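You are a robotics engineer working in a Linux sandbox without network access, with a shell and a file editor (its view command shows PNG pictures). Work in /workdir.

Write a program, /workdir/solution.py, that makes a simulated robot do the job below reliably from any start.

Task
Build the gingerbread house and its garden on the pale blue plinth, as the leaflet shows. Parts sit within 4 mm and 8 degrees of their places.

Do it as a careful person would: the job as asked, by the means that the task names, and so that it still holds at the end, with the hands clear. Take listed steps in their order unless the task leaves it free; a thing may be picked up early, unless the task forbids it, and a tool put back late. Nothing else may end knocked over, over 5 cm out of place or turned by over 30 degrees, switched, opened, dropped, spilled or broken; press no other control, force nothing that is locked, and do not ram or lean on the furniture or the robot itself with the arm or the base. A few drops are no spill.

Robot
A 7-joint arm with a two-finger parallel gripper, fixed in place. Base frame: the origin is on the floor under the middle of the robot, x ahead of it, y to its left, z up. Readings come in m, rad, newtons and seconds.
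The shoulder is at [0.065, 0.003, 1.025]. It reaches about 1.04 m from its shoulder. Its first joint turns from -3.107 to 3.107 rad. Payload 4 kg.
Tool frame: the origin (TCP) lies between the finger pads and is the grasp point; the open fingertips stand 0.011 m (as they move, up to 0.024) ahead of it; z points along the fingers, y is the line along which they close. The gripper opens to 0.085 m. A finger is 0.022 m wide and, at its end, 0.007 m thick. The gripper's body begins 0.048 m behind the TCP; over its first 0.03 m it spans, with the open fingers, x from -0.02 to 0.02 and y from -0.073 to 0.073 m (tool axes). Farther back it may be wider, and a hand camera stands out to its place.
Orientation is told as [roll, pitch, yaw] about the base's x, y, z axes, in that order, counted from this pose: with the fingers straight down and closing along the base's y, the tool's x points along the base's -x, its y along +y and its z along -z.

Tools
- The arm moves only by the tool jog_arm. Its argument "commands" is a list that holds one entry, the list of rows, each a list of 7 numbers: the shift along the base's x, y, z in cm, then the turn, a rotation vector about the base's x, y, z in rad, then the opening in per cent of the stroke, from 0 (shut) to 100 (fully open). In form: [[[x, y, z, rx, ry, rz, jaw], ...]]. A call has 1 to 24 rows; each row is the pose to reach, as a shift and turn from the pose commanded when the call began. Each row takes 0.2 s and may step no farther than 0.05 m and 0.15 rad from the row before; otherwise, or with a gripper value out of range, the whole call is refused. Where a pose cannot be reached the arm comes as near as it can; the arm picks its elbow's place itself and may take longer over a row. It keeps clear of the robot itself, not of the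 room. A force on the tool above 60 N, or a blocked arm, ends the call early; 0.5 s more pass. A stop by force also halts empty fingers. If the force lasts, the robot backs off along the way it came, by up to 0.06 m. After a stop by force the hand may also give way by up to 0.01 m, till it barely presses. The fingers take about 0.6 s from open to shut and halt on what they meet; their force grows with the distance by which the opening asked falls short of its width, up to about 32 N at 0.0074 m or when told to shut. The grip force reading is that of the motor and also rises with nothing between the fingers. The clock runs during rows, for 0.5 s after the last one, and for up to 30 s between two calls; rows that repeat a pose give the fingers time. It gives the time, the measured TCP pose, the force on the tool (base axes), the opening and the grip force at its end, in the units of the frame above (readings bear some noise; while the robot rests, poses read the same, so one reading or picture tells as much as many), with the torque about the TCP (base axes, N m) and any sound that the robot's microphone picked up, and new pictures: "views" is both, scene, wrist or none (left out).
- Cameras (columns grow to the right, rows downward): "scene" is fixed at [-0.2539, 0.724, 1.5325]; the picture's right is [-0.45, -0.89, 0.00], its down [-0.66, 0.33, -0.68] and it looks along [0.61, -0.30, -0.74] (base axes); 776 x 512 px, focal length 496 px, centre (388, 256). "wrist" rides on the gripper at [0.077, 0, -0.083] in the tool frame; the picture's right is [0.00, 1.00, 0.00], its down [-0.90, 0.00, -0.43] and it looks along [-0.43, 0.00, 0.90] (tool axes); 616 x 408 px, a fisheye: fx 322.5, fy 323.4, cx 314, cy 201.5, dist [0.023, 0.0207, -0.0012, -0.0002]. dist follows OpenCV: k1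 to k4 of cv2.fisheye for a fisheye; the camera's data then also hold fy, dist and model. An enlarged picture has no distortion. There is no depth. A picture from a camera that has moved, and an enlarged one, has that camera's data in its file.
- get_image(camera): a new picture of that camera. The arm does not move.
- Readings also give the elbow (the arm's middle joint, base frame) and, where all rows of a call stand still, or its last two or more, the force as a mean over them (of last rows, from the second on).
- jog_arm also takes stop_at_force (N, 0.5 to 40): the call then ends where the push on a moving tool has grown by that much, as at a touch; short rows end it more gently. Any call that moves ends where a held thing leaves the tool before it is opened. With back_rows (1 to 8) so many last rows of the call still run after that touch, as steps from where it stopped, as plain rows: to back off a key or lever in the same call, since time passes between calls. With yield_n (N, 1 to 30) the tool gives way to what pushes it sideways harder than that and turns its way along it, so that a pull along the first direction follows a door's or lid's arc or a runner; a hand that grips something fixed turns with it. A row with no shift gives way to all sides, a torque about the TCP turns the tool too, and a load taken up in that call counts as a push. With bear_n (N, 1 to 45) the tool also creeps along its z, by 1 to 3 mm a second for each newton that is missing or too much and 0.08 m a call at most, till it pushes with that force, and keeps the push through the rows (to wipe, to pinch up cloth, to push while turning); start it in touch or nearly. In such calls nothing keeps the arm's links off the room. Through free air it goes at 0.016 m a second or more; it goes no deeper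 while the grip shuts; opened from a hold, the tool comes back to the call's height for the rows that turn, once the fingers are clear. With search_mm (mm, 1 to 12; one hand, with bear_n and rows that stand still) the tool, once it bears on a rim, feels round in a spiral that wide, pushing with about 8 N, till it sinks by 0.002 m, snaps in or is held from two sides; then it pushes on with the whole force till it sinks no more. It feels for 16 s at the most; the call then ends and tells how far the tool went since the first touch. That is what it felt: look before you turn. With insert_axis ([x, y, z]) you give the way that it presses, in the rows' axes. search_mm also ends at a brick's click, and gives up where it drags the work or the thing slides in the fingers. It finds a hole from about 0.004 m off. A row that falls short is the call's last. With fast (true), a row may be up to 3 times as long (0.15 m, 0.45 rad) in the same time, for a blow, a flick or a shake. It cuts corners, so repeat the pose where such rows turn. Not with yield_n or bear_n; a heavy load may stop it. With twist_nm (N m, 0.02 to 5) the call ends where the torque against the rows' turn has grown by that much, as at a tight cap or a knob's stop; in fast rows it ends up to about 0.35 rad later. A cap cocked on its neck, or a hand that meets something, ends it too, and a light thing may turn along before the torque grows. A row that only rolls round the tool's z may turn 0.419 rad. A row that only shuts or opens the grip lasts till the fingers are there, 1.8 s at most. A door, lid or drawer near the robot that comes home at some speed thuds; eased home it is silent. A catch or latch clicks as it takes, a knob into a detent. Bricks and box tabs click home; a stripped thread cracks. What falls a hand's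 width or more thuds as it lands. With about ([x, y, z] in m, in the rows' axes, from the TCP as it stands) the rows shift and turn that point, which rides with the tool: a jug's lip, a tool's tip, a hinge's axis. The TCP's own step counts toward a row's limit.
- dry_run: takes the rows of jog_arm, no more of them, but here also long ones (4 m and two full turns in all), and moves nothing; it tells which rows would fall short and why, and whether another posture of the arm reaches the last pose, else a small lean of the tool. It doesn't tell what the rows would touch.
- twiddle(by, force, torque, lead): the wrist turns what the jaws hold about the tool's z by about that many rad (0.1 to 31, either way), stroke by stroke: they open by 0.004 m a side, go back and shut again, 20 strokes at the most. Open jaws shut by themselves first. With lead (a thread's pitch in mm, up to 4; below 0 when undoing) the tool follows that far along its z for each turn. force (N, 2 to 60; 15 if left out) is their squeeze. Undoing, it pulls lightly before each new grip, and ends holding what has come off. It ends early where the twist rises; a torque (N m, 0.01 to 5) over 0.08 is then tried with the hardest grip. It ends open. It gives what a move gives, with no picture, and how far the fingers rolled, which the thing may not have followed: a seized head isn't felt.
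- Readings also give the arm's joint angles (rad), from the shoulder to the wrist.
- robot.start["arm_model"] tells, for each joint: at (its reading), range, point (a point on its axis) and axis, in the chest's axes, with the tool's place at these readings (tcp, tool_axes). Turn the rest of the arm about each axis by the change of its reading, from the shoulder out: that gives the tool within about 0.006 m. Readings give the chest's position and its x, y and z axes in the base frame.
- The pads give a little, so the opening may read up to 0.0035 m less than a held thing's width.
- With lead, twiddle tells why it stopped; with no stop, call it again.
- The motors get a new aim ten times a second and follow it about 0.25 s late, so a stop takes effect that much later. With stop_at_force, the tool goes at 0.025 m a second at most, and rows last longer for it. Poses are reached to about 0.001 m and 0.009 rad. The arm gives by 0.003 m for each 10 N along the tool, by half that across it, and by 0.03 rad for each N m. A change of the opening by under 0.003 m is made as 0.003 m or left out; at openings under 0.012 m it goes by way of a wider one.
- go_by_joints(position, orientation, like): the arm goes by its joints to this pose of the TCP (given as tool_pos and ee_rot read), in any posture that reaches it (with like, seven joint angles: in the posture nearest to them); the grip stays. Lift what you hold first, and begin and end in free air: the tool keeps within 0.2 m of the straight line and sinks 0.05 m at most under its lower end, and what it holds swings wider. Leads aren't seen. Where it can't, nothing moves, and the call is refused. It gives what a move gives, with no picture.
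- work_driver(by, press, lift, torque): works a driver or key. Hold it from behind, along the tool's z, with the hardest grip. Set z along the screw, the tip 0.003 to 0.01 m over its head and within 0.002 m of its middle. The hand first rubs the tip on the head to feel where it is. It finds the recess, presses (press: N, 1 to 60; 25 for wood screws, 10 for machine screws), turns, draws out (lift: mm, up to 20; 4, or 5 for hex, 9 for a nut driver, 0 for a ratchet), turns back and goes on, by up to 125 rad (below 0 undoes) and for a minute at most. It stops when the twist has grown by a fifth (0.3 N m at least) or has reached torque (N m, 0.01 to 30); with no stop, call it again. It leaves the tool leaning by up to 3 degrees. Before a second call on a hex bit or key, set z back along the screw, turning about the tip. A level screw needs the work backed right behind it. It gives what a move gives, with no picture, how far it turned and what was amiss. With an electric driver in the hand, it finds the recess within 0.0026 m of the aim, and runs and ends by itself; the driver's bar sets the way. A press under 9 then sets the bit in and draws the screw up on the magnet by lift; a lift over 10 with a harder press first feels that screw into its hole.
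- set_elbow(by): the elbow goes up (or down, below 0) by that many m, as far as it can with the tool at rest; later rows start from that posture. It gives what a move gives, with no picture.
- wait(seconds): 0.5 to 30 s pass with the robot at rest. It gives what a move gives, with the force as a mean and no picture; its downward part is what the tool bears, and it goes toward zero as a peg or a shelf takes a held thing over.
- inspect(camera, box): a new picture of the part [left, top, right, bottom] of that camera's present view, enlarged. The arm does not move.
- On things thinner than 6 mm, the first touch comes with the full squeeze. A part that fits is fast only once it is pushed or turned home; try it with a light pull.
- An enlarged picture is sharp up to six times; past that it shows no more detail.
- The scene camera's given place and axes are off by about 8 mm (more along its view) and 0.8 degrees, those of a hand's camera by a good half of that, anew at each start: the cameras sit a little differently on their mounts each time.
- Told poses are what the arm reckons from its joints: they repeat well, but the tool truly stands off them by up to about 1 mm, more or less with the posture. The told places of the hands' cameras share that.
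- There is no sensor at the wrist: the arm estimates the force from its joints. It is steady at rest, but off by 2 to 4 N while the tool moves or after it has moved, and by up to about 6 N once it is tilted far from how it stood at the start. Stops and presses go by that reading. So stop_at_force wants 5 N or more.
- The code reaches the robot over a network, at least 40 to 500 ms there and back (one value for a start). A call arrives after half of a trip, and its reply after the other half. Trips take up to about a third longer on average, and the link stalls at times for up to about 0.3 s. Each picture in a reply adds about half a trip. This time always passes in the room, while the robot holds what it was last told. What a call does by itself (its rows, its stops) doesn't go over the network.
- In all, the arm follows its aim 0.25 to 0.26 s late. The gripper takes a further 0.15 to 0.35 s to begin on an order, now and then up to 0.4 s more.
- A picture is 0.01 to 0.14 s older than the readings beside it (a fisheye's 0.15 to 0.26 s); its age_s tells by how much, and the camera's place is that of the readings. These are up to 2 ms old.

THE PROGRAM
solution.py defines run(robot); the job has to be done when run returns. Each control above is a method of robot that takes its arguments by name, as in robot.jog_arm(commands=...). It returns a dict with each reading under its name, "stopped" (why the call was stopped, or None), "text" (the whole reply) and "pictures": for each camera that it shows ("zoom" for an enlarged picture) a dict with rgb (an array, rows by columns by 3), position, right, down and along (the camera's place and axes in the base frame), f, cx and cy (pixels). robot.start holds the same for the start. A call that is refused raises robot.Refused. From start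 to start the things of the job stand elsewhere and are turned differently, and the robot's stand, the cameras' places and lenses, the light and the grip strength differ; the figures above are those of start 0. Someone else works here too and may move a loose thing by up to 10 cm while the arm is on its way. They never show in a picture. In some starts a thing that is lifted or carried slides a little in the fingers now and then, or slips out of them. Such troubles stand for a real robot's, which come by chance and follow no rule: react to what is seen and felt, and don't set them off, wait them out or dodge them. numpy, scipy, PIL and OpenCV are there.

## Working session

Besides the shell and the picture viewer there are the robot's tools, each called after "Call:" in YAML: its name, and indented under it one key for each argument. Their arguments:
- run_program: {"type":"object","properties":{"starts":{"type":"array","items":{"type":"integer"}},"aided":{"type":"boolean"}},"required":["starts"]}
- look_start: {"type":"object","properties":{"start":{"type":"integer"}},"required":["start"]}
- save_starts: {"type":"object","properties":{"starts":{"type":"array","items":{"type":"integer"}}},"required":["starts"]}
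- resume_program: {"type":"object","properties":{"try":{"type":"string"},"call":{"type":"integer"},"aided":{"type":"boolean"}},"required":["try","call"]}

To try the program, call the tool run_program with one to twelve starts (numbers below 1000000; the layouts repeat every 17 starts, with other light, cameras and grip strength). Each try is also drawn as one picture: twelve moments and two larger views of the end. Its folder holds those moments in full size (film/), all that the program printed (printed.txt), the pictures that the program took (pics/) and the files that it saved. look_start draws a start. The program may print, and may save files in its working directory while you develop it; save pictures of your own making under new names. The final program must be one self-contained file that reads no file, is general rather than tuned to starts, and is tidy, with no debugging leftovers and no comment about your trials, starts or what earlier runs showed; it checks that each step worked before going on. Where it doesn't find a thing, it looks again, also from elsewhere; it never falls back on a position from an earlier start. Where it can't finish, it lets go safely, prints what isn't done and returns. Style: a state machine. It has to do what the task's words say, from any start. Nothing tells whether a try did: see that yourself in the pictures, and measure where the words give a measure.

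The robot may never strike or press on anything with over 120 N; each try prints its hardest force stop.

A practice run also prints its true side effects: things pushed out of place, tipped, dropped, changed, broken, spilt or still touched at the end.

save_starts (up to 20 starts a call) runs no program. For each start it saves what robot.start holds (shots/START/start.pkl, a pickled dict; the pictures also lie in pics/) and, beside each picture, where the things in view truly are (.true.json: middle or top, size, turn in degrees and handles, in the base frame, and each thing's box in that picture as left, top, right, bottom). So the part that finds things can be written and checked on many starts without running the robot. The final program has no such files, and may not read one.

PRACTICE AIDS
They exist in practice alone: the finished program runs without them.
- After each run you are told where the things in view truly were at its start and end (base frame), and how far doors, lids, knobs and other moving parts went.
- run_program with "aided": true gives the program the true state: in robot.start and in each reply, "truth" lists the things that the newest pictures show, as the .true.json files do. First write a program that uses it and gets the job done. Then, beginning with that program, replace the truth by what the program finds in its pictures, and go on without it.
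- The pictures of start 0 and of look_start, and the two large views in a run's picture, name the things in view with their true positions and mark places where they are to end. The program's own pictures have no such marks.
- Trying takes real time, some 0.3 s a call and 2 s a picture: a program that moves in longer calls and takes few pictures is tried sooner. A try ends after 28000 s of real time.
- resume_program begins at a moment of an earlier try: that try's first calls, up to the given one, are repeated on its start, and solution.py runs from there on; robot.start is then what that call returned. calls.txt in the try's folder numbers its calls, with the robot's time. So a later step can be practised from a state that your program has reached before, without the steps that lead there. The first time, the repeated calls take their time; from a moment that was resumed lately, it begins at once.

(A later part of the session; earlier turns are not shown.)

```bash
cd /workdir; ls; ls src dev; wc -l src/*; cat src/a_geometry.py src/b_kit.py
```

```text
dev
pics
runs
shots
solution.py
src
start0
dev:
_all.py
cols.pkl
kits.pkl
ld.py
lg.py
lib0.py
loose0.pkl
mont.py
t1.py
t10.py
t11.py
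t12.py
t13.py
t14.py
t15.py
t16.py
t2.py
t3.py
t4.py
t5.py
t6.py
t7.py
t8.py
t9.py
vis0.py
x_survey.py

src:
a_geometry.py
b_kit.py
c_vision.py
e_arm.py
f_parts.py
h_plan.py
i_builder.py
  259 src/a_geometry.py
  109 src/b_kit.py
  283 src/c_vision.py
  174 src/e_arm.py
  186 src/f_parts.py
  154 src/h_plan.py
  389 src/i_builder.py
 1554 total
"""Builds the gingerbread house and its garden on the plinth, step by step as the leaflet shows.

The kit's parts are described by their shapes.  Each is found by fitting its shape to the pictures, gripped just
hard enough to carry it, measured again in the hand above its place, let down, and checked.  `Builder` is the state
machine that does this; everything before it is geometry, vision and arm handling.

Poses are 4 x 4 matrices in the base frame, in metres.  Shapes are written down in millimetres.
"""
import collections
import contextlib
import functools
import itertools
import math

import cv2
import numpy as np
from scipy.interpolate import interp1d
from scipy.ndimage import gaussian_filter1d
from scipy.optimize import least_squares
from scipy.spatial import ConvexHull
from scipy.spatial.transform import Rotation, Slerp

MM = 0.001
DEG = math.pi / 180
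X_AXIS, Y_AXIS, UP = np.eye(3)


# ---------------------------------------------------------------------------------------------------- geometry

def turn(vector):
    """Rotation matrix of a rotation vector."""
    return cv2.Rodrigues(np.asarray(vector, float))[0]


def turn_of(matrix):
    """Rotation vector of a rotation matrix."""
    return Rotation.from_matrix(matrix).as_rotvec()


def frame(position=(0, 0, 0), rotation=None):
    pose = np.eye(4)
    pose[:3, 3] = position
    if rotation is not None:
        pose[:3, :3] = rotation
    return pose


def at(x=0, y=0, z=0, yaw=0, pitch=0, roll=0):
    """Pose from millimetres and degrees."""
    rotation = turn(UP * yaw * DEG) @ turn(Y_AXIS * pitch * DEG) @ turn(X_AXIS * roll * DEG)
    return frame(np.array([x, y, z]) * MM, rotation)


def inverse(pose):
    return frame(-pose[:3, :3].T @ pose[:3, 3], pose[:3, :3].T)


def placed(pose, points):
    return np.asarray(points) @ pose[:3, :3].T + pose[:3, 3]


def shifted(pose, shift):
    return frame(pose[:3, 3] + shift, pose[:3, :3])


def motion(six):
    """Pose of a small motion: three shifts, then a rotation vector."""
    return frame(six[:3], turn(six[3:]))


def motion_of(pose):
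    return np.r_[pose[:3, 3], turn_of(pose[:3, :3])]


def unit(vectors):
    return vectors / (np.linalg.norm(vectors, axis=-1, keepdims=True) + 1e-12)


def wrapped(angle):
    return (angle + math.pi) % (2 * math.pi) - math.pi


def turn_between(a, b):
    """Rotation vector that takes the direction a to the direction b by the shortest way."""
    axis = np.cross(a, b)
    return unit(axis) * math.atan2(np.linalg.norm(axis), np.dot(a, b))


def box(x, y, z):
    """Corners of a box; a single number stands for the range from minus to plus that number."""
    return np.array(list(itertools.product(*[(-r, r) if np.isscalar(r) else r for r in (x, y, z)])), float)


def circle(x, y, radius, sides=24):
    angles = np.arange(sides) * 2 * math.pi / sides
    return np.c_[x + radius * np.cos(angles), y + radius * np.sin(angles)]


def rectangle(x, y, length, width):
    return np.array([[-1, -1], [1, -1], [1, 1], [-1, 1]]) * [length / 2, width / 2] + [x, y]


def stroke(start, end, width):
    start, end = np.array(start, float), np.array(end, float)
    side = unit(end - start)[::-1] * [-width / 2, width / 2]
    return np.array([start - side, end - side, end + side, start + side])


def mirrored(outline):
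    return [(-a, b) for a, b in outline]


def slab(outline, thickness):
    """Corners of a plate whose outline lies in the x-z plane."""
    return np.array([(x, y, z) for x, z in outline for y in (-thickness / 2, thickness / 2)], float)


def lathed(profile, sides=24):
    """Corners of a body of revolution about z, from (radius, height) pairs."""
    return np.vstack([np.c_[circle(0, 0, r, sides), np.full(sides, z)] for r, z in profile])


class Shape:
    """A rigid thing: convex pieces with their colours, and marks (outlines on its faces).

    It keeps samples of its edges, for fitting to pictures, and of its skin, for colour and clearance tests.
    """

    def __init__(self, pieces, marks=(), rounding=0.0, spacing=2.5):
        self.rounding, self.spacing = rounding * MM, spacing * MM
        self.hulls = [ConvexHull(np.asarray(corners, float) * MM) for corners, _ in pieces]
        self.colours, self.marks = [colour for _, colour in pieces], marks
        faces = [hull.equations[np.unique(hull.equations.round(6), axis=0, return_index=True)[1]]
                 for hull in self.hulls]
        self.planes = np.vstack(faces)
        self.first_plane = np.cumsum([0] + [len(f) for f in faces[:-1]])
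        self.corners = np.vstack([hull.points[hull.vertices] for hull in self.hulls])
        self.low, self.high = self.corners.min(0), self.corners.max(0)
        self.middle = (self.low + self.high) / 2
        self.radius = np.linalg.norm(self.corners - self.middle, axis=1).max()

    def piece_distances(self, points):
        return np.maximum.reduceat(points @ self.planes[:, :3].T + self.planes[:, 3], self.first_plane, axis=1)

    def distance(self, points):
        """How far each point is outside the shape at least; negative inside."""
        return self.piece_distances(points).min(1)

    def hides(self, points, eye):
        """Whether the shape stands between each point and the eye."""
        ray = eye - points
        offset = points @ self.planes[:, :3].T + self.planes[:, 3] + 0.15 * MM
        rate = ray @ self.planes[:, :3].T
        crossing = -offset / np.where(np.abs(rate) < 1e-12, 1e-12, rate)
        enter = np.maximum.reduceat(np.where(rate <= -1e-12, crossing, 0.0), self.first_plane, axis=1)
        leave = np.minimum.reduceat(np.where(rate > -1e-12, crossing, 1.0), self.first_plane, axis=1)
        return (np.maximum(enter, 0) < np.minimum(leave, 1)).any(1)

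    def _bare(self, points, piece):
        distances = self.piece_distances(points)
        distances[:, piece] = 1
        return distances.min(1) > 0.1 * MM

    def _along(self, start, end):
        length = np.linalg.norm(end - start)
        count = int(min(40, max(1, round(length / self.spacing))))
        return start + np.outer((np.arange(count) + 0.5) / count, end - start), length / count

    def edges(self):
        """Samples of the edges: point, tangent, both faces' normals, outward direction, length and colour."""
        rows = []
        for piece, hull in enumerate(self.hulls):
            for face, neighbours in enumerate(hull.neighbors):
                for other in neighbours[neighbours > face]:
                    first, second = hull.equations[[face, other], :3]
                    start, end = hull.points[np.intersect1d(hull.simplices[face], hull.simplices[other])]
                    if first @ second > 0.9999 or np.linalg.norm(end - start) < 0.9 * MM:
                        continue
                    points, length = self._along(start, end)
                    rows += [(p, unit(end - start), first, second, unit(first + second), length, self.colours[piece])
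                             for p in points[self._bare(points, piece)]]
        for plane, outline, colour in self.marks:
            corners = placed(plane, np.c_[np.asarray(outline) * MM, np.zeros(len(outline))])
            normal = plane[:3, 2]
            for start, end in zip(corners, np.roll(corners, -1, 0)):
                outward = unit(np.cross(end - start, normal))
                outward *= np.sign(outward @ (start - corners.mean(0)))
                points, length = self._along(start, end)
                rows += [(p, unit(end - start), normal, normal, outward, length, colour) for p in points]
        return [np.array(column) for column in zip(*rows)]

    def skin(self):
        """Evenly spread samples of the surface: point, normal and colour."""
        rng, rows = np.random.default_rng(0), []
        for piece, hull in enumerate(self.hulls):
            triangles = hull.points[hull.simplices]
            areas = np.linalg.norm(np.cross(*(triangles[:, 1:] - triangles[:, :1]).transpose(1, 0, 2)), axis=1)
            count = int(min(3000, hull.area / self.spacing ** 2)) + 1
            face = np.searchsorted(np.cumsum(areas), (np.arange(count) + 0.5) / count * areas.sum())
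            points = np.einsum("nk,nkd->nd", rng.dirichlet([1, 1, 1], count), triangles[face])
            bare = self._bare(points, piece)
            rows += [(p, n, self.colours[piece]) for p, n in zip(points[bare], hull.equations[face[bare], :3])]
        points, normals, colours = (np.array(column) for column in zip(*rows))
        colours = colours.astype("U12")
        for plane, outline, colour in self.marks:
            flat = placed(inverse(plane), points) / MM
            sides = ConvexHull(outline).equations
            colours[(np.abs(flat[:, 2]) < 2) & ((flat[:, :2] @ sides[:, :2].T + sides[:, 2]).max(1) < 0)] = colour
        return points, normals, colours

    def cloud(self):
        """Corners, edges and skin, thinned out for clearance tests."""
        points = np.vstack([self.corners, self.edges[0], self.skin[0]])
        return points[np.unique(np.floor(points / (2 * self.spacing)), axis=0, return_index=True)[1]]


class Body:
    """A shape at a pose."""

    def __init__(self, shape, pose):
        self.shape, self.pose = shape, pose

    @property
    def middle(self):
        return placed(self.pose, self.shape.middle)

    def distance(self, points, within):
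        """Least distance of the points from the body, or `within` if none is nearer than that."""
        local = (points - self.pose[:3, 3]) @ self.pose[:3, :3]
        near = local[((local > self.shape.low - within) & (local < self.shape.high + within)).all(1)]
        return min(within, self.shape.distance(near).min()) if len(near) else within

    def hides(self, points, eye):
        back = inverse(self.pose)
        points, eye = placed(back, points), placed(back, eye)
        rays, middle = unit(points - eye), self.shape.middle - eye
        near = middle @ middle - np.maximum(rays @ middle, 0) ** 2 < self.shape.radius ** 2
        hidden = np.zeros(len(points), bool)
        if near.any():
            hidden[near] = self.shape.hides(points[near], eye)
        return hidden


def gaps(movers, bodies, within):
    """For each of the bodies, its least distance from any of the movers, up to `within`."""
    points = np.vstack([placed(mover.pose, mover.shape.cloud) for mover in movers])
    low, high = points.min(0), points.max(0)
    result = np.full(len(bodies), within)
    for index, body in enumerate(bodies):
        middle = body.middle
        if np.linalg.norm(middle - np.clip(middle, low, high)) < body.shape.radius + within:
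            result[index] = body.distance(points, within)
        if 0 < result[index] < within:
            corners = placed(body.pose, body.shape.corners)
            result[index] = min(mover.distance(corners, result[index]) for mover in movers)
    return result


# ---------------------------------------------------------------------------------------------------- the kit
# The kit's frame lies in the middle of the plinth's top: x to the back, y to the left, z up.
# A plate's own frame lies in the middle of its shoulder line: x along it, y through it, z up.

PLATE = 7.0
TAB_DEPTH = 13.0
MAT_Z, TABLE_Z = -17.0, -23.0
ROOF_SLOPE, RIDGE_Z = 35.0, 92.0


def plate(colour, middle_pieces, side_pieces=(), tab=0, marks=(), side_marks=()):
    """A symmetric plate from the right halves of its middle pieces and from its right-hand pieces."""
    if tab:
        middle_pieces = [*middle_pieces, [(tab, 0), (tab, 1.5 - TAB_DEPTH), (tab - 1.5, -TAB_DEPTH)]]
    outlines = [half + mirrored(half) for half in middle_pieces]
    outlines += [outline for piece in side_pieces for outline in (piece, mirrored(piece))]
    marks = [*marks, *side_marks, *[(mirrored(outline), tint) for outline, tint in side_marks]]
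    faces = [at(y=-PLATE / 2 - 0.7, roll=90), at(y=PLATE / 2 + 0.7, yaw=180, roll=90)]
    return Shape([(slab(outline, PLATE), colour) for outline in outlines],
                 [(face, outline, tint) for face in faces for outline, tint in marks], rounding=0.8)


def gable(marks):
    body = [[(50, 0), (50, 57), (0, RIDGE_Z)]]
    hook = [[(50, 40), (55.7, 45.2), (54.1, 54.1), (50, 57)], [(55.7, 45.2), (64.5, 57.8), (59.3, 61.5), (54.1, 54.1)]]
    return plate("ginger", body, hook, 30, marks, [(stroke((0.6, 84.9), (46.3, 52.9), 1.9), "icing")])


def arc(z, radius, first):
    return [(radius * math.cos(a * DEG), z + radius * math.sin(a * DEG)) for a in range(first, 91, 30)]


DOORWAY = [(12, 2)] + arc(29, 12, 0)
DOOR_GABLE = gable([(circle(0, 64, 6.4, 12), "red"), (DOORWAY + mirrored(DOORWAY)[-2::-1], "dark")])
WINDOW_GABLE = gable([(circle(0, 64, 6.4, 12), "yellow")])
WALL = plate("ginger", [[(42, 0), (42, 54)]], tab=24)
DARK_TREE = plate("fir", [[(27, 0), (14.5, 25)]], [[(3.8, 25), (14.5, 25), (14, 26), (3.8, 26)],
                                                   [(3.8, 26), (21, 26), (8.5, 50), (5.3, 50), (3.8, 46)]], 12)
LIGHT_TREE = plate("lime", [[(21, 26.5), (2, 66)]], [[(5.3, 0), (27, 0), (14, 26.5), (3.8, 26.5), (3.8, 1.5)]])
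FIGURE = plate("ginger", [[(13, 0), (9, 22)], [(9, 22), (9, 34)], [(7, 34), (7, 38)], arc(45, 10, -30)],
               [[(9, 26), (21, 25), (23, 29.5), (21, 34), (9, 34)]], 10)
DOOR = plate("red", [[(12, 0)] + arc(28, 12, 0)], tab=8)
FENCE = plate("wafer", [[(27, 0), (27, 16)]],
              [[(x - 4.8, 16), (x + 4.8, 16), (x + 4.8, 22), (x, 27), (x - 4.8, 22)] for x in (7.4, 22.2)], 18,
              [(rectangle(0, 7.5, 50, 1.9), "icing")])
CANDY = Shape([(lathed([(3.8, -13), (5, -11.5), (5, 47), (3.2, 49)], 16), "icing")])
GUMDROP_PROFILE = [(7.8, 0), (9, 1.2), (9, 20.5), (6.6, 26.2), (2.5, 29)]
ORANGE_GUMDROP = Shape([(lathed(GUMDROP_PROFILE), "orange")], spacing=2)
PURPLE_GUMDROP = Shape([(lathed(GUMDROP_PROFILE), "purple")], spacing=2)
PANEL = Shape([(box(59, 31, (0, 6)), "ginger"), (lathed([(9, 6), (9, 17), (6, 20)]), "red")],
              [(at(z=7), circle(x, 0, 4.5, 12), tint)
               for x, tint in ((-42, "fir"), (-22, "yellow"), (22, "yellow"), (42, "fir"))], rounding=0.4)
ROLL = Shape([(lathed([(6, -59), (7, -58), (7, 58), (6, 59)], 16)[:, ::-1], "wafer")])
CHIMNEY_LEG = [(18, 0), (18, 18), (8, 18), (8, 5), (15, 0)]
CHIMNEY = Shape([(box(18, 11, (18, 36)), "chocolate"), (slab(CHIMNEY_LEG, 22), "chocolate"),
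                 (slab(mirrored(CHIMNEY_LEG), 22), "chocolate"), (box(18.5, 11.5, (36, 39)), "icing")],
                rounding=0.4, spacing=2)

SLOTS = [(-16, 0, 7.6, 60.6), (76, 0, 7.6, 60.6), (-40, -18, 16.6, 7.6), (-40, 75, 7.6, 20.6)] + [
    (x, side * y, length, width) for side in (1, -1)
    for x, y, length, width in ((30, 46.5, 48.6, 7.6), (40, 106, 7.6, 24.6), (-86, 75, 7.6, 36.6))]
HOLES = [(-86, 30, 5.35), (-86, -30, 5.35), (-42, -70, 9.5), (-42, -108, 9.5)]
PLINTH = Shape([(box(105, 140, (MAT_Z, 0)), "blue")],
               [(at(), outline, "socket") for outline in
                [rectangle(*slot) for slot in SLOTS] + [circle(*hole, 20) for hole in HOLES]], spacing=3)
LEAFLET_SPACE = Shape([(slab([(0, 0), (170, 290), (300, 290), (300, 0)], 900), "paper")])


def levelled(shape, pose):
    """For a round part that lies on its side, the equivalent pose whose y axis is level."""
    axis = 0 if shape is ROLL else 2
    if shape not in (ROLL, CANDY, ORANGE_GUMDROP, PURPLE_GUMDROP) or abs(pose[2, axis]) > 0.7:
        return pose
    level = unit(np.cross(UP, pose[:3, axis]))
    return frame(pose[:3, 3], turn(turn_between(pose[:3, 1], level)) @ pose[:3, :3])


# ---------------------------------------------------------------------------------------------------- the hand

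def fingertip(opening):
    """How far the fingertips stand ahead of the TCP, in mm, at an opening in mm."""
    return math.sqrt(57.5 ** 2 - (opening / 2 - 5.7) ** 2) - 33.3


@functools.lru_cache(maxsize=None)
def hand(opening, with_wrist=True):
    """The fingers, and the rest of the hand if asked for, in the tool's frame, at an opening in whole mm."""
    def link(outline, half_width):
        return np.array([(x, y, z) for y, z in outline for x in (-half_width, half_width)])

    def bar(start, end, radius, half_width):
        return link(np.vstack([circle(*start, radius, 8), circle(*end, radius, 8)]), half_width)

    half, tip = opening / 2, fingertip(opening)
    crank = 0.8 * (1 - opening / 85) - 0.12
    knuckle = (30.6 + 31.7 * math.cos(crank), -83.5 + 31.7 * math.sin(crank))
    finger = [box(11, (half, half + 7.3), (tip - 38, tip)),
              link([(half + 7, tip - 4), (half + 12, tip - 6), (half + 14, tip - 38), (half + 7, tip - 38)], 9),
              link([(half + 2, tip - 38), (half + 14, tip - 34), (half + 31, tip - 47), (half + 31, tip - 57),
                    (half + 2, tip - 52)], 13.5),
              bar((half + 7.5, tip - 44.5), (13.2, -77.5), 6.5, 19.5),
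              bar((half + 25.5, tip - 51), knuckle, 6.5, 12), bar((30.6, -83.5), knuckle, 7.5, 12.5)]
    fixed = [box(19, 38, (-100, -63)), lathed([(39, -140), (39, -90)], 12), lathed([(47, -330), (43, -135)], 12),
             box((74, 106), 14, (-116, -84)), box((35, 80), 6, (-125, -100)), box((-66, -38), 20, (-135, -80)),
             box((35, 85), 48, (-178, -135))]
    pieces = finger + [piece * [1, -1, 1] for piece in finger] + (fixed if with_wrist else [])
    return Shape([(piece, "dark") for piece in pieces], spacing=4)
```

```bash
cd /workdir; cat src/c_vision.py src/e_arm.py
```

```text
# ---------------------------------------------------------------------------------------------------- vision

# Each colour's mean and deviation in redness, blueness and brightness, relative to the plinth's blue.
PALETTE = {
    "blue": ((0.0, 0.01, -0.1), (0.03, 0.06, 0.25)), "socket": ((-0.11, 0.2, -1.0), (0.06, 0.1, 0.3)),
    "wood": ((0.165, -0.44, -0.35), (0.025, 0.045, 0.3)),
    "ginger": ((0.36, -0.52, -1.0), (0.045, 0.1, 0.38)), "chocolate": ((0.27, -0.21, -1.4), (0.04, 0.07, 0.25)),
    "wafer": ((0.16, -0.66, -0.45), (0.03, 0.09, 0.3)), "icing": ((0.15, -0.22, -0.05), (0.04, 0.08, 0.3)),
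    "fir": ((-0.58, -0.76, -0.8), (0.14, 0.13, 0.33)), "lime": ((-0.41, -0.95, -0.4), (0.08, 0.15, 0.27)),
    "red": ((0.92, -0.2, -1.2), (0.12, 0.1, 0.45)), "yellow": ((0.01, -1.05, -0.25), (0.06, 0.18, 0.35)),
    "orange": ((0.32, -0.41, -0.38), (0.04, 0.08, 0.25)), "purple": ((0.31, 0.18, -0.45), (0.07, 0.14, 0.35)),
}
BACKGROUND = {"blue", "wood"}
TO_FEATURES = np.array([[1, 0, 0], [-1.23, -1.15, 1], [0.3, 1, 0]], np.float32)


def likeness(logs, colour):
    """How sure it is, from 0 to 1, that balanced logarithms of red, green and blue show a colour of the palette."""
    features = logs @ TO_FEATURES

    def density(name):
        mean, deviation = np.array(PALETTE[name], np.float32)
        return np.exp(-0.5 * (((features - mean) / deviation) ** 2).sum(-1)) / deviation.prod()

    own = density(colour)
    return own / (own + sum(density(name) for name in BACKGROUND - {colour}) + 3)


class View:
    """A picture with its camera's pose (x right, y down, z along the view)."""

    def __init__(self, picture):
        self.rgb = np.asarray(picture["rgb"])
        axes = np.array([picture["right"], picture["down"], picture["along"]], float).T
        self.pose = frame(picture["position"], Rotation.from_matrix(axes).as_matrix())
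        self.focal = np.array([picture["f"], picture.get("fy", picture["f"])], float)
        self.centre = np.array([picture["cx"], picture["cy"]], float) - 0.5
        self.fisheye = picture.get("dist") if picture.get("model") == "fisheye" else None
        self.size = np.array(self.rgb.shape[1::-1])
        self.white = None
        self.blockers = []

    @property
    def eye(self):
        return self.pose[:3, 3]

    def logs(self):
        return np.log(cv2.GaussianBlur(self.rgb.astype(np.float32), (0, 0), 0.7) + 8)

    def project(self, points):
        local = (np.asarray(points) - self.eye) @ self.pose[:3, :3]
        if self.fisheye is None:
            return self.centre + self.focal * local[..., :2] / np.maximum(local[..., 2:], 1e-3)
        radius = np.linalg.norm(local[..., :2], axis=-1, keepdims=True) + 1e-12
        angle = np.arctan2(radius, local[..., 2:])
        bent = angle * (1 + sum(k * angle ** (2 * i + 2) for i, k in enumerate(self.fisheye)))
        return self.centre + self.focal * local[..., :2] * bent / radius

    def inside(self, pixels, margin=2):
        return ((pixels >= margin) & (pixels <= self.size - 1 - margin)).all(-1)

    def sample(self, image, pixels):
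        """Values of an image of this view at a two-dimensional array of pixels."""
        return cv2.remap(image, pixels.astype(np.float32), None, cv2.INTER_LINEAR, borderMode=cv2.BORDER_REPLICATE)

    def free_of(self, bodies):
        """An image that is 1 wherever none of the bodies, and no part of the robot, is in the picture."""
        image = np.ones(self.rgb.shape[:2], np.float32)
        for body in [*bodies, *self.blockers]:
            for hull in body.shape.hulls:
                corners = placed(body.pose, hull.points[hull.vertices])
                corners = corners[(corners - self.eye) @ self.pose[:3, 2] > 0.02]
                if len(corners) > 2:
                    cv2.fillConvexPoly(image, cv2.convexHull(self.project(corners).astype(np.int32)), 0)
        return cv2.erode(image, np.ones((5, 5), np.uint8))

    def sees(self, points, bodies):
        seen = self.inside(self.project(points))
        for body in [*bodies, *self.blockers]:
            if seen.any():
                seen[seen] = ~body.hides(points[seen], self.eye)
        return seen

    def likeness(self, pixels, colour):
        return likeness(self.sample(self.logs, pixels) - self.white, colour)

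    def flattened(self, image, plane, xs, ys):
        """An image of this view redrawn on a grid in the x-y plane of a pose, and which cells lie in the picture."""
        grid = np.stack([*np.meshgrid(xs, ys), np.zeros((len(ys), len(xs)))], -1)
        pixels = self.project(placed(plane, grid))
        return self.sample(image, pixels), self.inside(pixels)


class Trace:
    """How strongly a picture shows an edge at each distance from where a body's edges are expected."""

    def __init__(self, view, body, others, reach):
        points, tangents, first, second, outward, lengths, colours = body.shape.edges
        rays = unit(placed(inverse(body.pose), view.eye) - points)
        facing = np.c_[(first * rays).sum(1), (second * rays).sum(1)]
        bend = (first * second).sum(1)
        rim, mark = (facing[:, 0] > 0) != (facing[:, 1] > 0), bend > 0.9999
        keep = rim | (facing.min(1) > 0.25) & (mark | (bend < 0.85))
        keep[keep] = view.sees(placed(body.pose, points[keep]), [body, *others])
        across = np.cross(tangents, rays)
        lengths = lengths * np.linalg.norm(across, axis=1)
        across = unit(across) * np.sign((across * outward).sum(1))[:, None]
        inset = body.shape.rounding * np.where(rim[:, None], 1.414 * outward - across, 0.414 * outward)
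        self.view, self.points = view, (points - inset * ~mark[:, None])[keep]
        self.weights = (lengths * np.where(rim, 1.0, np.where(mark, 0.7, 0.3)))[keep]
        if not keep.any():
            return
        world = placed(body.pose, self.points)
        self.pixels = view.project(world)
        along, aside = (view.project(placed(body.pose, self.points + 0.1 * MM * way[keep])) - self.pixels
                        for way in (tangents, across))
        self.normals = unit(along)[:, ::-1] * [-1, 1]
        self.normals *= np.sign((self.normals * aside).sum(1))[:, None]
        self.scale = view.focal[0] / np.linalg.norm(world.mean(0) - view.eye)
        self.span = int(np.clip(reach * self.scale, 4, 90)) + 3
        lines = self.pixels[:, None] + self.normals[:, None] * np.arange(-self.span, self.span + 1)[:, None]
        taps = [lines + along[:, None] * k for k in (-6, 0, 6)]
        slope = gaussian_filter1d(sum(view.sample(view.logs, tap) for tap in taps) / 3, 0.9, axis=1, order=1)
        self.contrast = np.linalg.norm(slope, axis=2) * view.inside(lines)
        self.response = self.contrast ** 2 / (self.contrast ** 2 + 0.04 ** 2)
        bounding = np.where(rim | mark, colours[:len(keep)], "")[keep]
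        for colour in set(bounding) & set(PALETTE) if view.white is not None else ():
            rows, gap = bounding == colour, max(2, round(0.5 * MM * self.scale))
            match = np.pad(view.likeness(lines[rows], colour), ((0, 0), (gap, gap)), "edge")
            self.response[rows] *= 0.25 + 0.75 * match[:, :-2 * gap] * (1 - 0.6 * match[:, 2 * gap:])

    def offsets(self, pose):
        """How many pixels each edge sample lies outward of where it was traced, with the body at this pose."""
        return ((self.view.project(placed(pose, self.points)) - self.pixels) * self.normals).sum(1)

    def peaks(self, offsets):
        """Offset and strength of the edge that lies nearest to each of these offsets."""
        cells, rows = np.arange(1 - self.span, self.span), np.arange(len(offsets))
        before, here, after = self.contrast[:, :-2], self.contrast[:, 1:-1], self.contrast[:, 2:]
        slack = 1.0 + 0.3 * MM * self.scale
        merit = (self.response[:, 1:-1] * ((here >= before) & (here > after))
                 * np.exp(-0.5 * ((cells - offsets[:, None]) / slack) ** 2))
        best = merit.argmax(1)
        before, here, after = before[rows, best], here[rows, best], after[rows, best]
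        return cells[best] + 0.5 * (after - before) / np.maximum(2 * here - before - after, 1e-6), merit[rows, best]


Fit = collections.namedtuple("Fit", "pose quality seen doubt")


def spread(x, y, z, roll, pitch, yaw):
    """Standard deviations of a pose, from millimetres and degrees."""
    return np.r_[np.array([x, y, z]) * MM, np.array([roll, pitch, yaw]) * DEG]


def fit(body, views, prior, others=(), pivot=None):
    """Fits a body's edges to pictures.

    The body may have moved, along and about the axes of `pivot`, by the standard deviations `prior`.  The result
    holds the pose, the share of the edges that were found, their length and the standard deviations that remain.
    """
    pivot = body.pose if pivot is None else pivot
    local, rng = inverse(pivot) @ body.pose, np.random.default_rng(0)
    lever = np.linalg.norm(placed(local, body.shape.corners), axis=1).max()
    change, width = np.zeros(6), 1.0

    def pose_at(amounts):
        return pivot @ motion(amounts * prior) @ local

    for stage in range(3):
        reach = 3 * width * (prior[:3].max() + lever * prior[3:].max())
        traces = [Trace(view, Body(body.shape, pose_at(change)), others, reach) for view in views]
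        traces = [trace for trace in traces if len(trace.points) > 3]
        if not traces:
            return Fit(body.pose, 0.0, 0.0, prior)
        rates = [np.column_stack([trace.offsets(pose_at(change + step)) for step in np.eye(6) * 0.01]) / 0.01
                 for trace in traces]
        if stage < 2:
            change = change + best_shift(traces, rates, change, width, rng)
        width *= 0.3
    for _ in range(5):
        information, pull, found = np.eye(6), -change, 0.0
        for trace, rate in zip(traces, rates):
            offsets = trace.offsets(pose_at(change))
            peaks, strength = trace.peaks(offsets)
            weights = trace.weights / (10 * MM) * strength ** 2 / (0.4 ** 2 + (0.15 * MM * trace.scale) ** 2)
            information += rate.T @ (rate * weights[:, None])
            pull = pull + rate.T @ (weights * (peaks - offsets))
            found += trace.weights @ strength
        change = change + np.linalg.solve(information, pull)
    seen = sum(trace.weights.sum() for trace in traces)
    return Fit(pose_at(change), found / seen, seen, prior * np.sqrt(np.diag(np.linalg.inv(information))))


def best_shift(traces, rates, change, width, rng):
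    """The further change of pose that lays the edges best on the traces, by sampling ever more narrowly."""
    total = sum(trace.weights.sum() for trace in traces)

    def ranked(trials, blur):
        scores = -0.5 * ((change + trials) ** 2).sum(1) / 100
        for trace, rate in zip(traces, rates):
            offsets = trials @ rate.T
            response = gaussian_filter1d(trace.response, max(0.7, blur * np.median(offsets.std(0))), axis=1)
            response[:, [0, -1]] = 0
            cells = np.clip(np.rint(offsets).astype(int) + trace.span, 0, 2 * trace.span)
            scores += response[np.arange(len(rate)), cells] @ trace.weights / total
        return trials[np.argsort(-scores)]

    best, covariance = np.zeros(6), np.eye(6) * (1.4 * width) ** 2
    for count in (1500, 600, 400, 300, 300, 200, 200):
        elite = ranked(np.vstack([best, rng.multivariate_normal(best, covariance, count)]), 0.12)[:25]
        best, covariance = elite[0], 0.8 * np.cov(elite.T) + 0.12 * covariance
    lines = np.vstack([np.eye(6), np.linalg.svd(np.vstack(rates), full_matrices=False)[2]])
    for _ in range(2):
        best = ranked(best + np.vstack([lines * step for step in np.linspace(-4, 4, 65) * width]), 0)[0]
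    return best


def agreement(body, views, others, shifts=np.zeros((1, 3))):
    """How well, from 0 to 1, a body's visible skin has the right colours in the pictures, for each of some shifts."""
    points, normals, colours = (column[::len(column) // 150 + 1] for column in body.shape.skin)
    points, normals = placed(body.pose, points), normals @ body.pose[:3, :3].T
    right, total = collections.defaultdict(float), collections.defaultdict(float)
    for view in views:
        facing = (unit(view.eye - points) * normals).sum(1)
        seen = facing > 0.3
        seen[seen] = view.sees(points[seen], [body, *others])
        for colour in set(colours[seen]) & set(PALETTE):
            rows = seen & (colours == colour)
            right[colour] += view.likeness(view.project(points[rows] + shifts[:, None]), colour) @ facing[rows]
            total[colour] += facing[rows].sum()
    if not total:
        return np.zeros(len(shifts))
    return np.exp(sum(total[c] * np.log(right[c] / total[c] + 0.01) for c in total) / sum(total.values()))


def find_plinth(view, shoulder, yaws):
    """The best fit of the plinth anywhere in a picture, starting from its pattern of pale blue and dark slots."""
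    cell, half = 5 * MM, 42
    pattern = np.zeros((8 * half + 1,) * 2, np.float32)
    for outline, value in [(rectangle(0, 0, 210, 280), 1)] + [(mark[1], 0) for mark in PLINTH.marks]:
        cv2.fillConvexPoly(pattern, np.rint(outline * MM / cell * 4 + 4 * half).astype(np.int32), value)
    pattern = cv2.resize(pattern, (2 * half + 1,) * 2, interpolation=cv2.INTER_AREA)
    rim = cv2.dilate(pattern, np.ones((9, 9), np.uint8))
    colours = view.rgb.astype(np.float32)
    blueness = np.minimum(colours[..., 2] - 0.6 * colours[..., 0], colours[..., 0] - 20)
    steps, best = np.arange(-1.0, 1.0, cell), (-1.0, None)
    planes = [frame(shoulder - UP * depth) for depth in np.arange(0.16, 0.42, 0.03)]
    maps = [view.flattened(blueness, plane, steps, steps) for plane in planes]
    for yaw in yaws:
        rotate = cv2.getRotationMatrix2D((half, half), -yaw, 1)
        template, mask = (cv2.warpAffine(image, rotate, pattern.shape) for image in (pattern, rim))
        template = mask * (template - (template * mask).sum() / mask.sum())
        for plane, (image, valid) in zip(planes, maps):
            scores = cv2.matchTemplate(image * valid, template, cv2.TM_CCORR) / np.abs(template).sum()
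            _, score, _, (column, row) = cv2.minMaxLoc(scores)
            if score > best[0]:
                best = score, plane @ frame([steps[column + half], steps[row + half], 0], turn(UP * yaw * DEG))
    ray = unit(best[1][:3, 3] - view.eye)
    fits = [fit(Body(PLINTH, shifted(best[1], ray * depth)), [view], spread(6, 6, 12, 0.7, 0.7, 2))
            for depth in np.arange(-0.06, 0.2, 0.025)]
    return max(fits, key=lambda result: result.quality)


def calibrate(tools, views, plinths, mount):
    """The wrist camera's error on its mount and the plinth's pose that agree best with the plinth's fits."""
    points = box(105, 140, (0, 0)) * MM
    seen = [placed(inverse(view.pose) @ plinth, points) for view, plinth in zip(views, plinths)]
    level = frame(plinths[0][:3, 3], turn(UP * math.atan2(plinths[0][1, 0], plinths[0][0, 0])))
    prior = np.r_[spread(5, 5, 7, 0.6, 0.6, 0.6), spread(50, 50, 50, 0.1, 0.1, 10)]

    def misses(amounts):
        error, change = (motion(six) for six in (amounts * prior).reshape(2, 6))
        gaps = [placed(tool @ mount @ error, corners) - placed(level @ change, points)
                for tool, corners in zip(tools, seen)]
        return np.r_[np.ravel(gaps) / (0.7 * MM), amounts]

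    result = least_squares(misses, np.zeros(12), loss="soft_l1", f_scale=2.0)
    error, change = (motion(six) for six in (result.x * prior).reshape(2, 6))
    return error, level @ change, 0.7 * MM * np.sqrt(np.mean(result.fun[:-12] ** 2))


# ---------------------------------------------------------------------------------------------------- the arm

DOWN = np.diag([-1.0, 1.0, -1.0])
UPPER_ARM, FOREARM, WRIST = 0.4208, 0.3144, 0.3095
STROKE = 85.0
ARM_LINKS = [Shape([(lathed([(60, -60), (60, length / MM + 60)], 8), "white")]) for length in (UPPER_ARM, FOREARM)]


class Stopped(Exception):
    """A move ended before its goal."""


class Arm:
    """Moves the tool and keeps its commanded pose (`aim`) beside the latest readings."""

    def __init__(self, robot):
        self.robot = robot
        model = robot.start["arm_model"]
        self.ranges = np.array(model["range"])
        self.shoulder = np.array(robot.start["chest position"]) + [*model["point"][0][:2], model["point"][1][2]]
        self._read(robot.start)
        self.aim, self.opening, self.arrivals = self.pose, STROKE, 0

    def _read(self, reply):
        self.pose = frame(reply["tool_pos"], Rotation.from_euler("xyz", reply["ee_rot"]).as_matrix() @ DOWN)
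        self.joints, self.elbow = np.array(reply["joint angles"]), np.array(reply["elbow"])
        self.force = np.array(reply["contact_force"])
        self.width, self.squeeze = reply["gripper_width"] / MM, reply["grip_force"]
        if reply["stopped"]:
            self.aim, self.arrivals = self.pose, 0
            raise Stopped(reply["stopped"])

    def joints_for(self, pose):
        """Joint angles that reach a pose with the elbow at its highest."""
        reach = pose[:3, 3] - WRIST * pose[:3, 2] - self.shoulder
        bend = math.acos(np.clip((reach @ reach - UPPER_ARM ** 2 - FOREARM ** 2) / (2 * UPPER_ARM * FOREARM), -1, 1))
        heading = math.atan2(reach[1], reach[0])
        lift = (math.atan2(math.hypot(*reach[:2]), reach[2])
                - math.atan2(FOREARM * math.sin(bend), UPPER_ARM + FOREARM * math.cos(bend)))
        rest = (turn(UP * heading) @ turn(Y_AXIS * (lift + bend))).T @ pose[:3, :3]
        return np.array([heading, lift, 0, bend, -math.atan2(rest[1, 2], rest[0, 2]),
                         math.acos(np.clip(rest[2, 2], -1, 1)), wrapped(math.pi - math.atan2(rest[2, 1], -rest[2, 0]))])

    def slack(self, pose):
        """How far, in rad, the joints stay from their limits and the wrist from being straight, at a pose."""
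        joints = self.joints_for(pose)
        return min((joints - self.ranges[:, 0]).min(), (self.ranges[:, 1] - joints).min(), joints[3] - 0.2,
                   joints[5] - 0.15)

    def course(self, start, goal):
        """Poses on the straight line to a goal, turning the way round that the joints allow."""
        first, last = self.joints_for(start), self.joints_for(goal)
        if start is self.aim:
            first[6] = self.joints[6] + wrapped(first[6] - self.joints[6])
        count = 1 + int(max(np.linalg.norm(goal[:3, 3] - start[:3, 3]) / 0.02, np.abs(last - first).max() / 0.15))
        poses = []
        for share in np.linspace(0, 1, count + 1)[1:]:
            j = first + share * (last - first)
            rotation = (Rotation.from_euler("ZY", [j[0], j[1] + j[3]])
                        * Rotation.from_euler("ZYZ", [-j[4], j[5], math.pi - j[6]]))
            poses.append(frame(start[:3, 3] + share * (goal[:3, 3] - start[:3, 3]), rotation.as_matrix()))
        return poses

    def links(self):
        """The upper arm and the forearm where they now are."""
        ends = [self.shoulder, self.elbow, placed(self.pose, -WRIST * UP)]
        return [Body(link, frame(start, turn(turn_between(UP, end - start))))
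                for link, start, end in zip(ARM_LINKS, ends, ends[1:])]

    def _jog(self, poses, **options):
        rows = [[*(pose[:3, 3] - self.aim[:3, 3]) * 100, *turn_of(pose[:3, :3] @ self.aim[:3, :3].T),
                 100 * self.opening / STROKE] for pose in poses]
        self._read(self.robot.jog_arm(commands=[np.array(rows).tolist()], **options))
        self.aim = poses[-1]

    def follow(self, poses, speed=0.18, **options):
        """Goes through the poses, starting and stopping softly; tells whether the tool got to the last one."""
        poses = [self.aim, *poses]
        rows_to = np.cumsum([0] + [max(np.linalg.norm(b[:3, 3] - a[:3, 3]) / (0.2 * speed),
                                       np.linalg.norm(turn_of(b[:3, :3] @ a[:3, :3].T)) / 0.11, 1e-6)
                                   for a, b in zip(poses, poses[1:])])
        positions = interp1d(rows_to, [pose[:3, 3] for pose in poses], axis=0)
        rotations = Slerp(rows_to, Rotation.from_matrix([pose[:3, :3] for pose in poses]))
        stops = np.linspace(0, rows_to[-1], math.ceil(rows_to[-1] / 20) + 1)
        for begin, end in zip(stops, stops[1:]):
            steps = np.r_[0.35, 0.7, np.ones(max(0, math.ceil(end - begin - 2.1))), 0.7, 0.35]
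            marks = np.minimum(begin + np.cumsum(steps) / steps.sum() * (end - begin), rows_to[-1])
            self._jog([frame(positions(mark), rotations(mark).as_matrix()) for mark in marks], **options)
            miss = motion_of(inverse(self.aim) @ self.pose)
            if np.linalg.norm(miss[:3]) > 3 * MM or np.linalg.norm(miss[3:]) > 0.025:
                self.aim, self.arrivals = self.pose, 0
                return False
            if not options:
                self.arrivals += 1
                self.aim = self.aim @ motion(miss * max(0.08, 1 / (self.arrivals + 1)))
        return True

    def move(self, *poses, speed=0.12, **options):
        """Goes through the poses in straight lines."""
        if not self.follow(poses, speed, **options) and not self.follow(poses[-1:], speed / 2, **options):
            raise Stopped("the arm fell short of its goal")

    def travel(self, goal):
        """Goes a long way through free air, and keeps the elbow up."""
        for _ in range(4):
            arrived = self.follow(self.course(self.aim, goal))
            if abs(self.joints[2]) > 0.25 or not arrived:
                self._read(self.robot.set_elbow(by=0.4))
            if arrived:
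                return
        self.swing(goal)

    def swing(self, goal):
        """Goes by the joints, into the posture with the elbow at its highest."""
        angles = Rotation.from_matrix(goal[:3, :3] @ DOWN).as_euler("xyz")
        self._read(self.robot.go_by_joints(position=goal[:3, 3].tolist(), orientation=angles.tolist(),
                                           like=self.joints_for(goal).tolist()))
        self.aim = goal

    def grip(self, opening):
        """Drives the fingers to an opening in mm."""
        self.opening = opening
        self.rest()

    def rest(self):
        """Lets the arm settle, so that the next picture shows it where the readings say."""
        self._jog([self.aim])


class Cameras:
    """Takes pictures and corrects them for how each camera truly sits and renders colours."""

    def __init__(self, robot, arm):
        self.robot, self.arm = robot, arm
        self.lenses = {name: View(picture) for name, picture in robot.start["pictures"].items()}
        self.mount = inverse(arm.pose) @ self.lenses["wrist"].pose
        self.errors = {name: np.eye(4) for name in self.lenses}
        self.whites = dict.fromkeys(self.lenses)

    def _view(self, camera, picture):
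        view, opening = View(picture), round(self.arm.width)
        view.pose, view.white = view.pose @ self.errors[camera], self.whites[camera]
        view.blockers = [Body(hand(opening, camera == "scene"), self.arm.pose)]
        view.blockers += self.arm.links() if camera == "scene" else []
        return view

    def whole(self, camera):
        return self._view(camera, self.robot.get_image(camera=camera)["pictures"][camera])

    def close_up(self, camera, points, least=90):
        """An enlarged picture that holds the points, or the whole picture if they lie outside it."""
        lens = self.lenses[camera]
        if camera == "wrist":
            lens.pose = self.arm.pose @ self.mount
        pixels = lens.project(placed(lens.pose @ inverse(lens.pose @ self.errors[camera]), points))
        low, high = np.maximum(pixels.min(0), 0), np.minimum(pixels.max(0), lens.size)
        if (high - low).min() <= 0:
            return self.whole(camera)
        half = np.minimum(max((high - low).max() * 0.55, least / 2), lens.size / 2)
        middle = np.clip((low + high) / 2, half, lens.size - half)
        corners = [int(value) for value in (*middle - half, *middle + half)]
        return self._view(camera, self.robot.inspect(camera=camera, box=corners)["pictures"]["zoom"])

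    def tool_for(self, target, distance, heading, tilt, above=0.12):
        """The tool's pose from which the wrist camera sees a target `above` rad over the middle of its picture.

        It looks from a distance, toward a heading and tilted from straight down by an angle.
        """
        level = turn(UP * heading)
        sight = level @ [math.sin(tilt), 0, -math.cos(tilt)]
        rotation = level @ turn(-Y_AXIS * (tilt + above)) @ np.array([[0, 1, 0], [1, 0, 0], [0, 0, -1.0]])
        return frame(target - distance * sight, rotation) @ inverse(self.mount)
```

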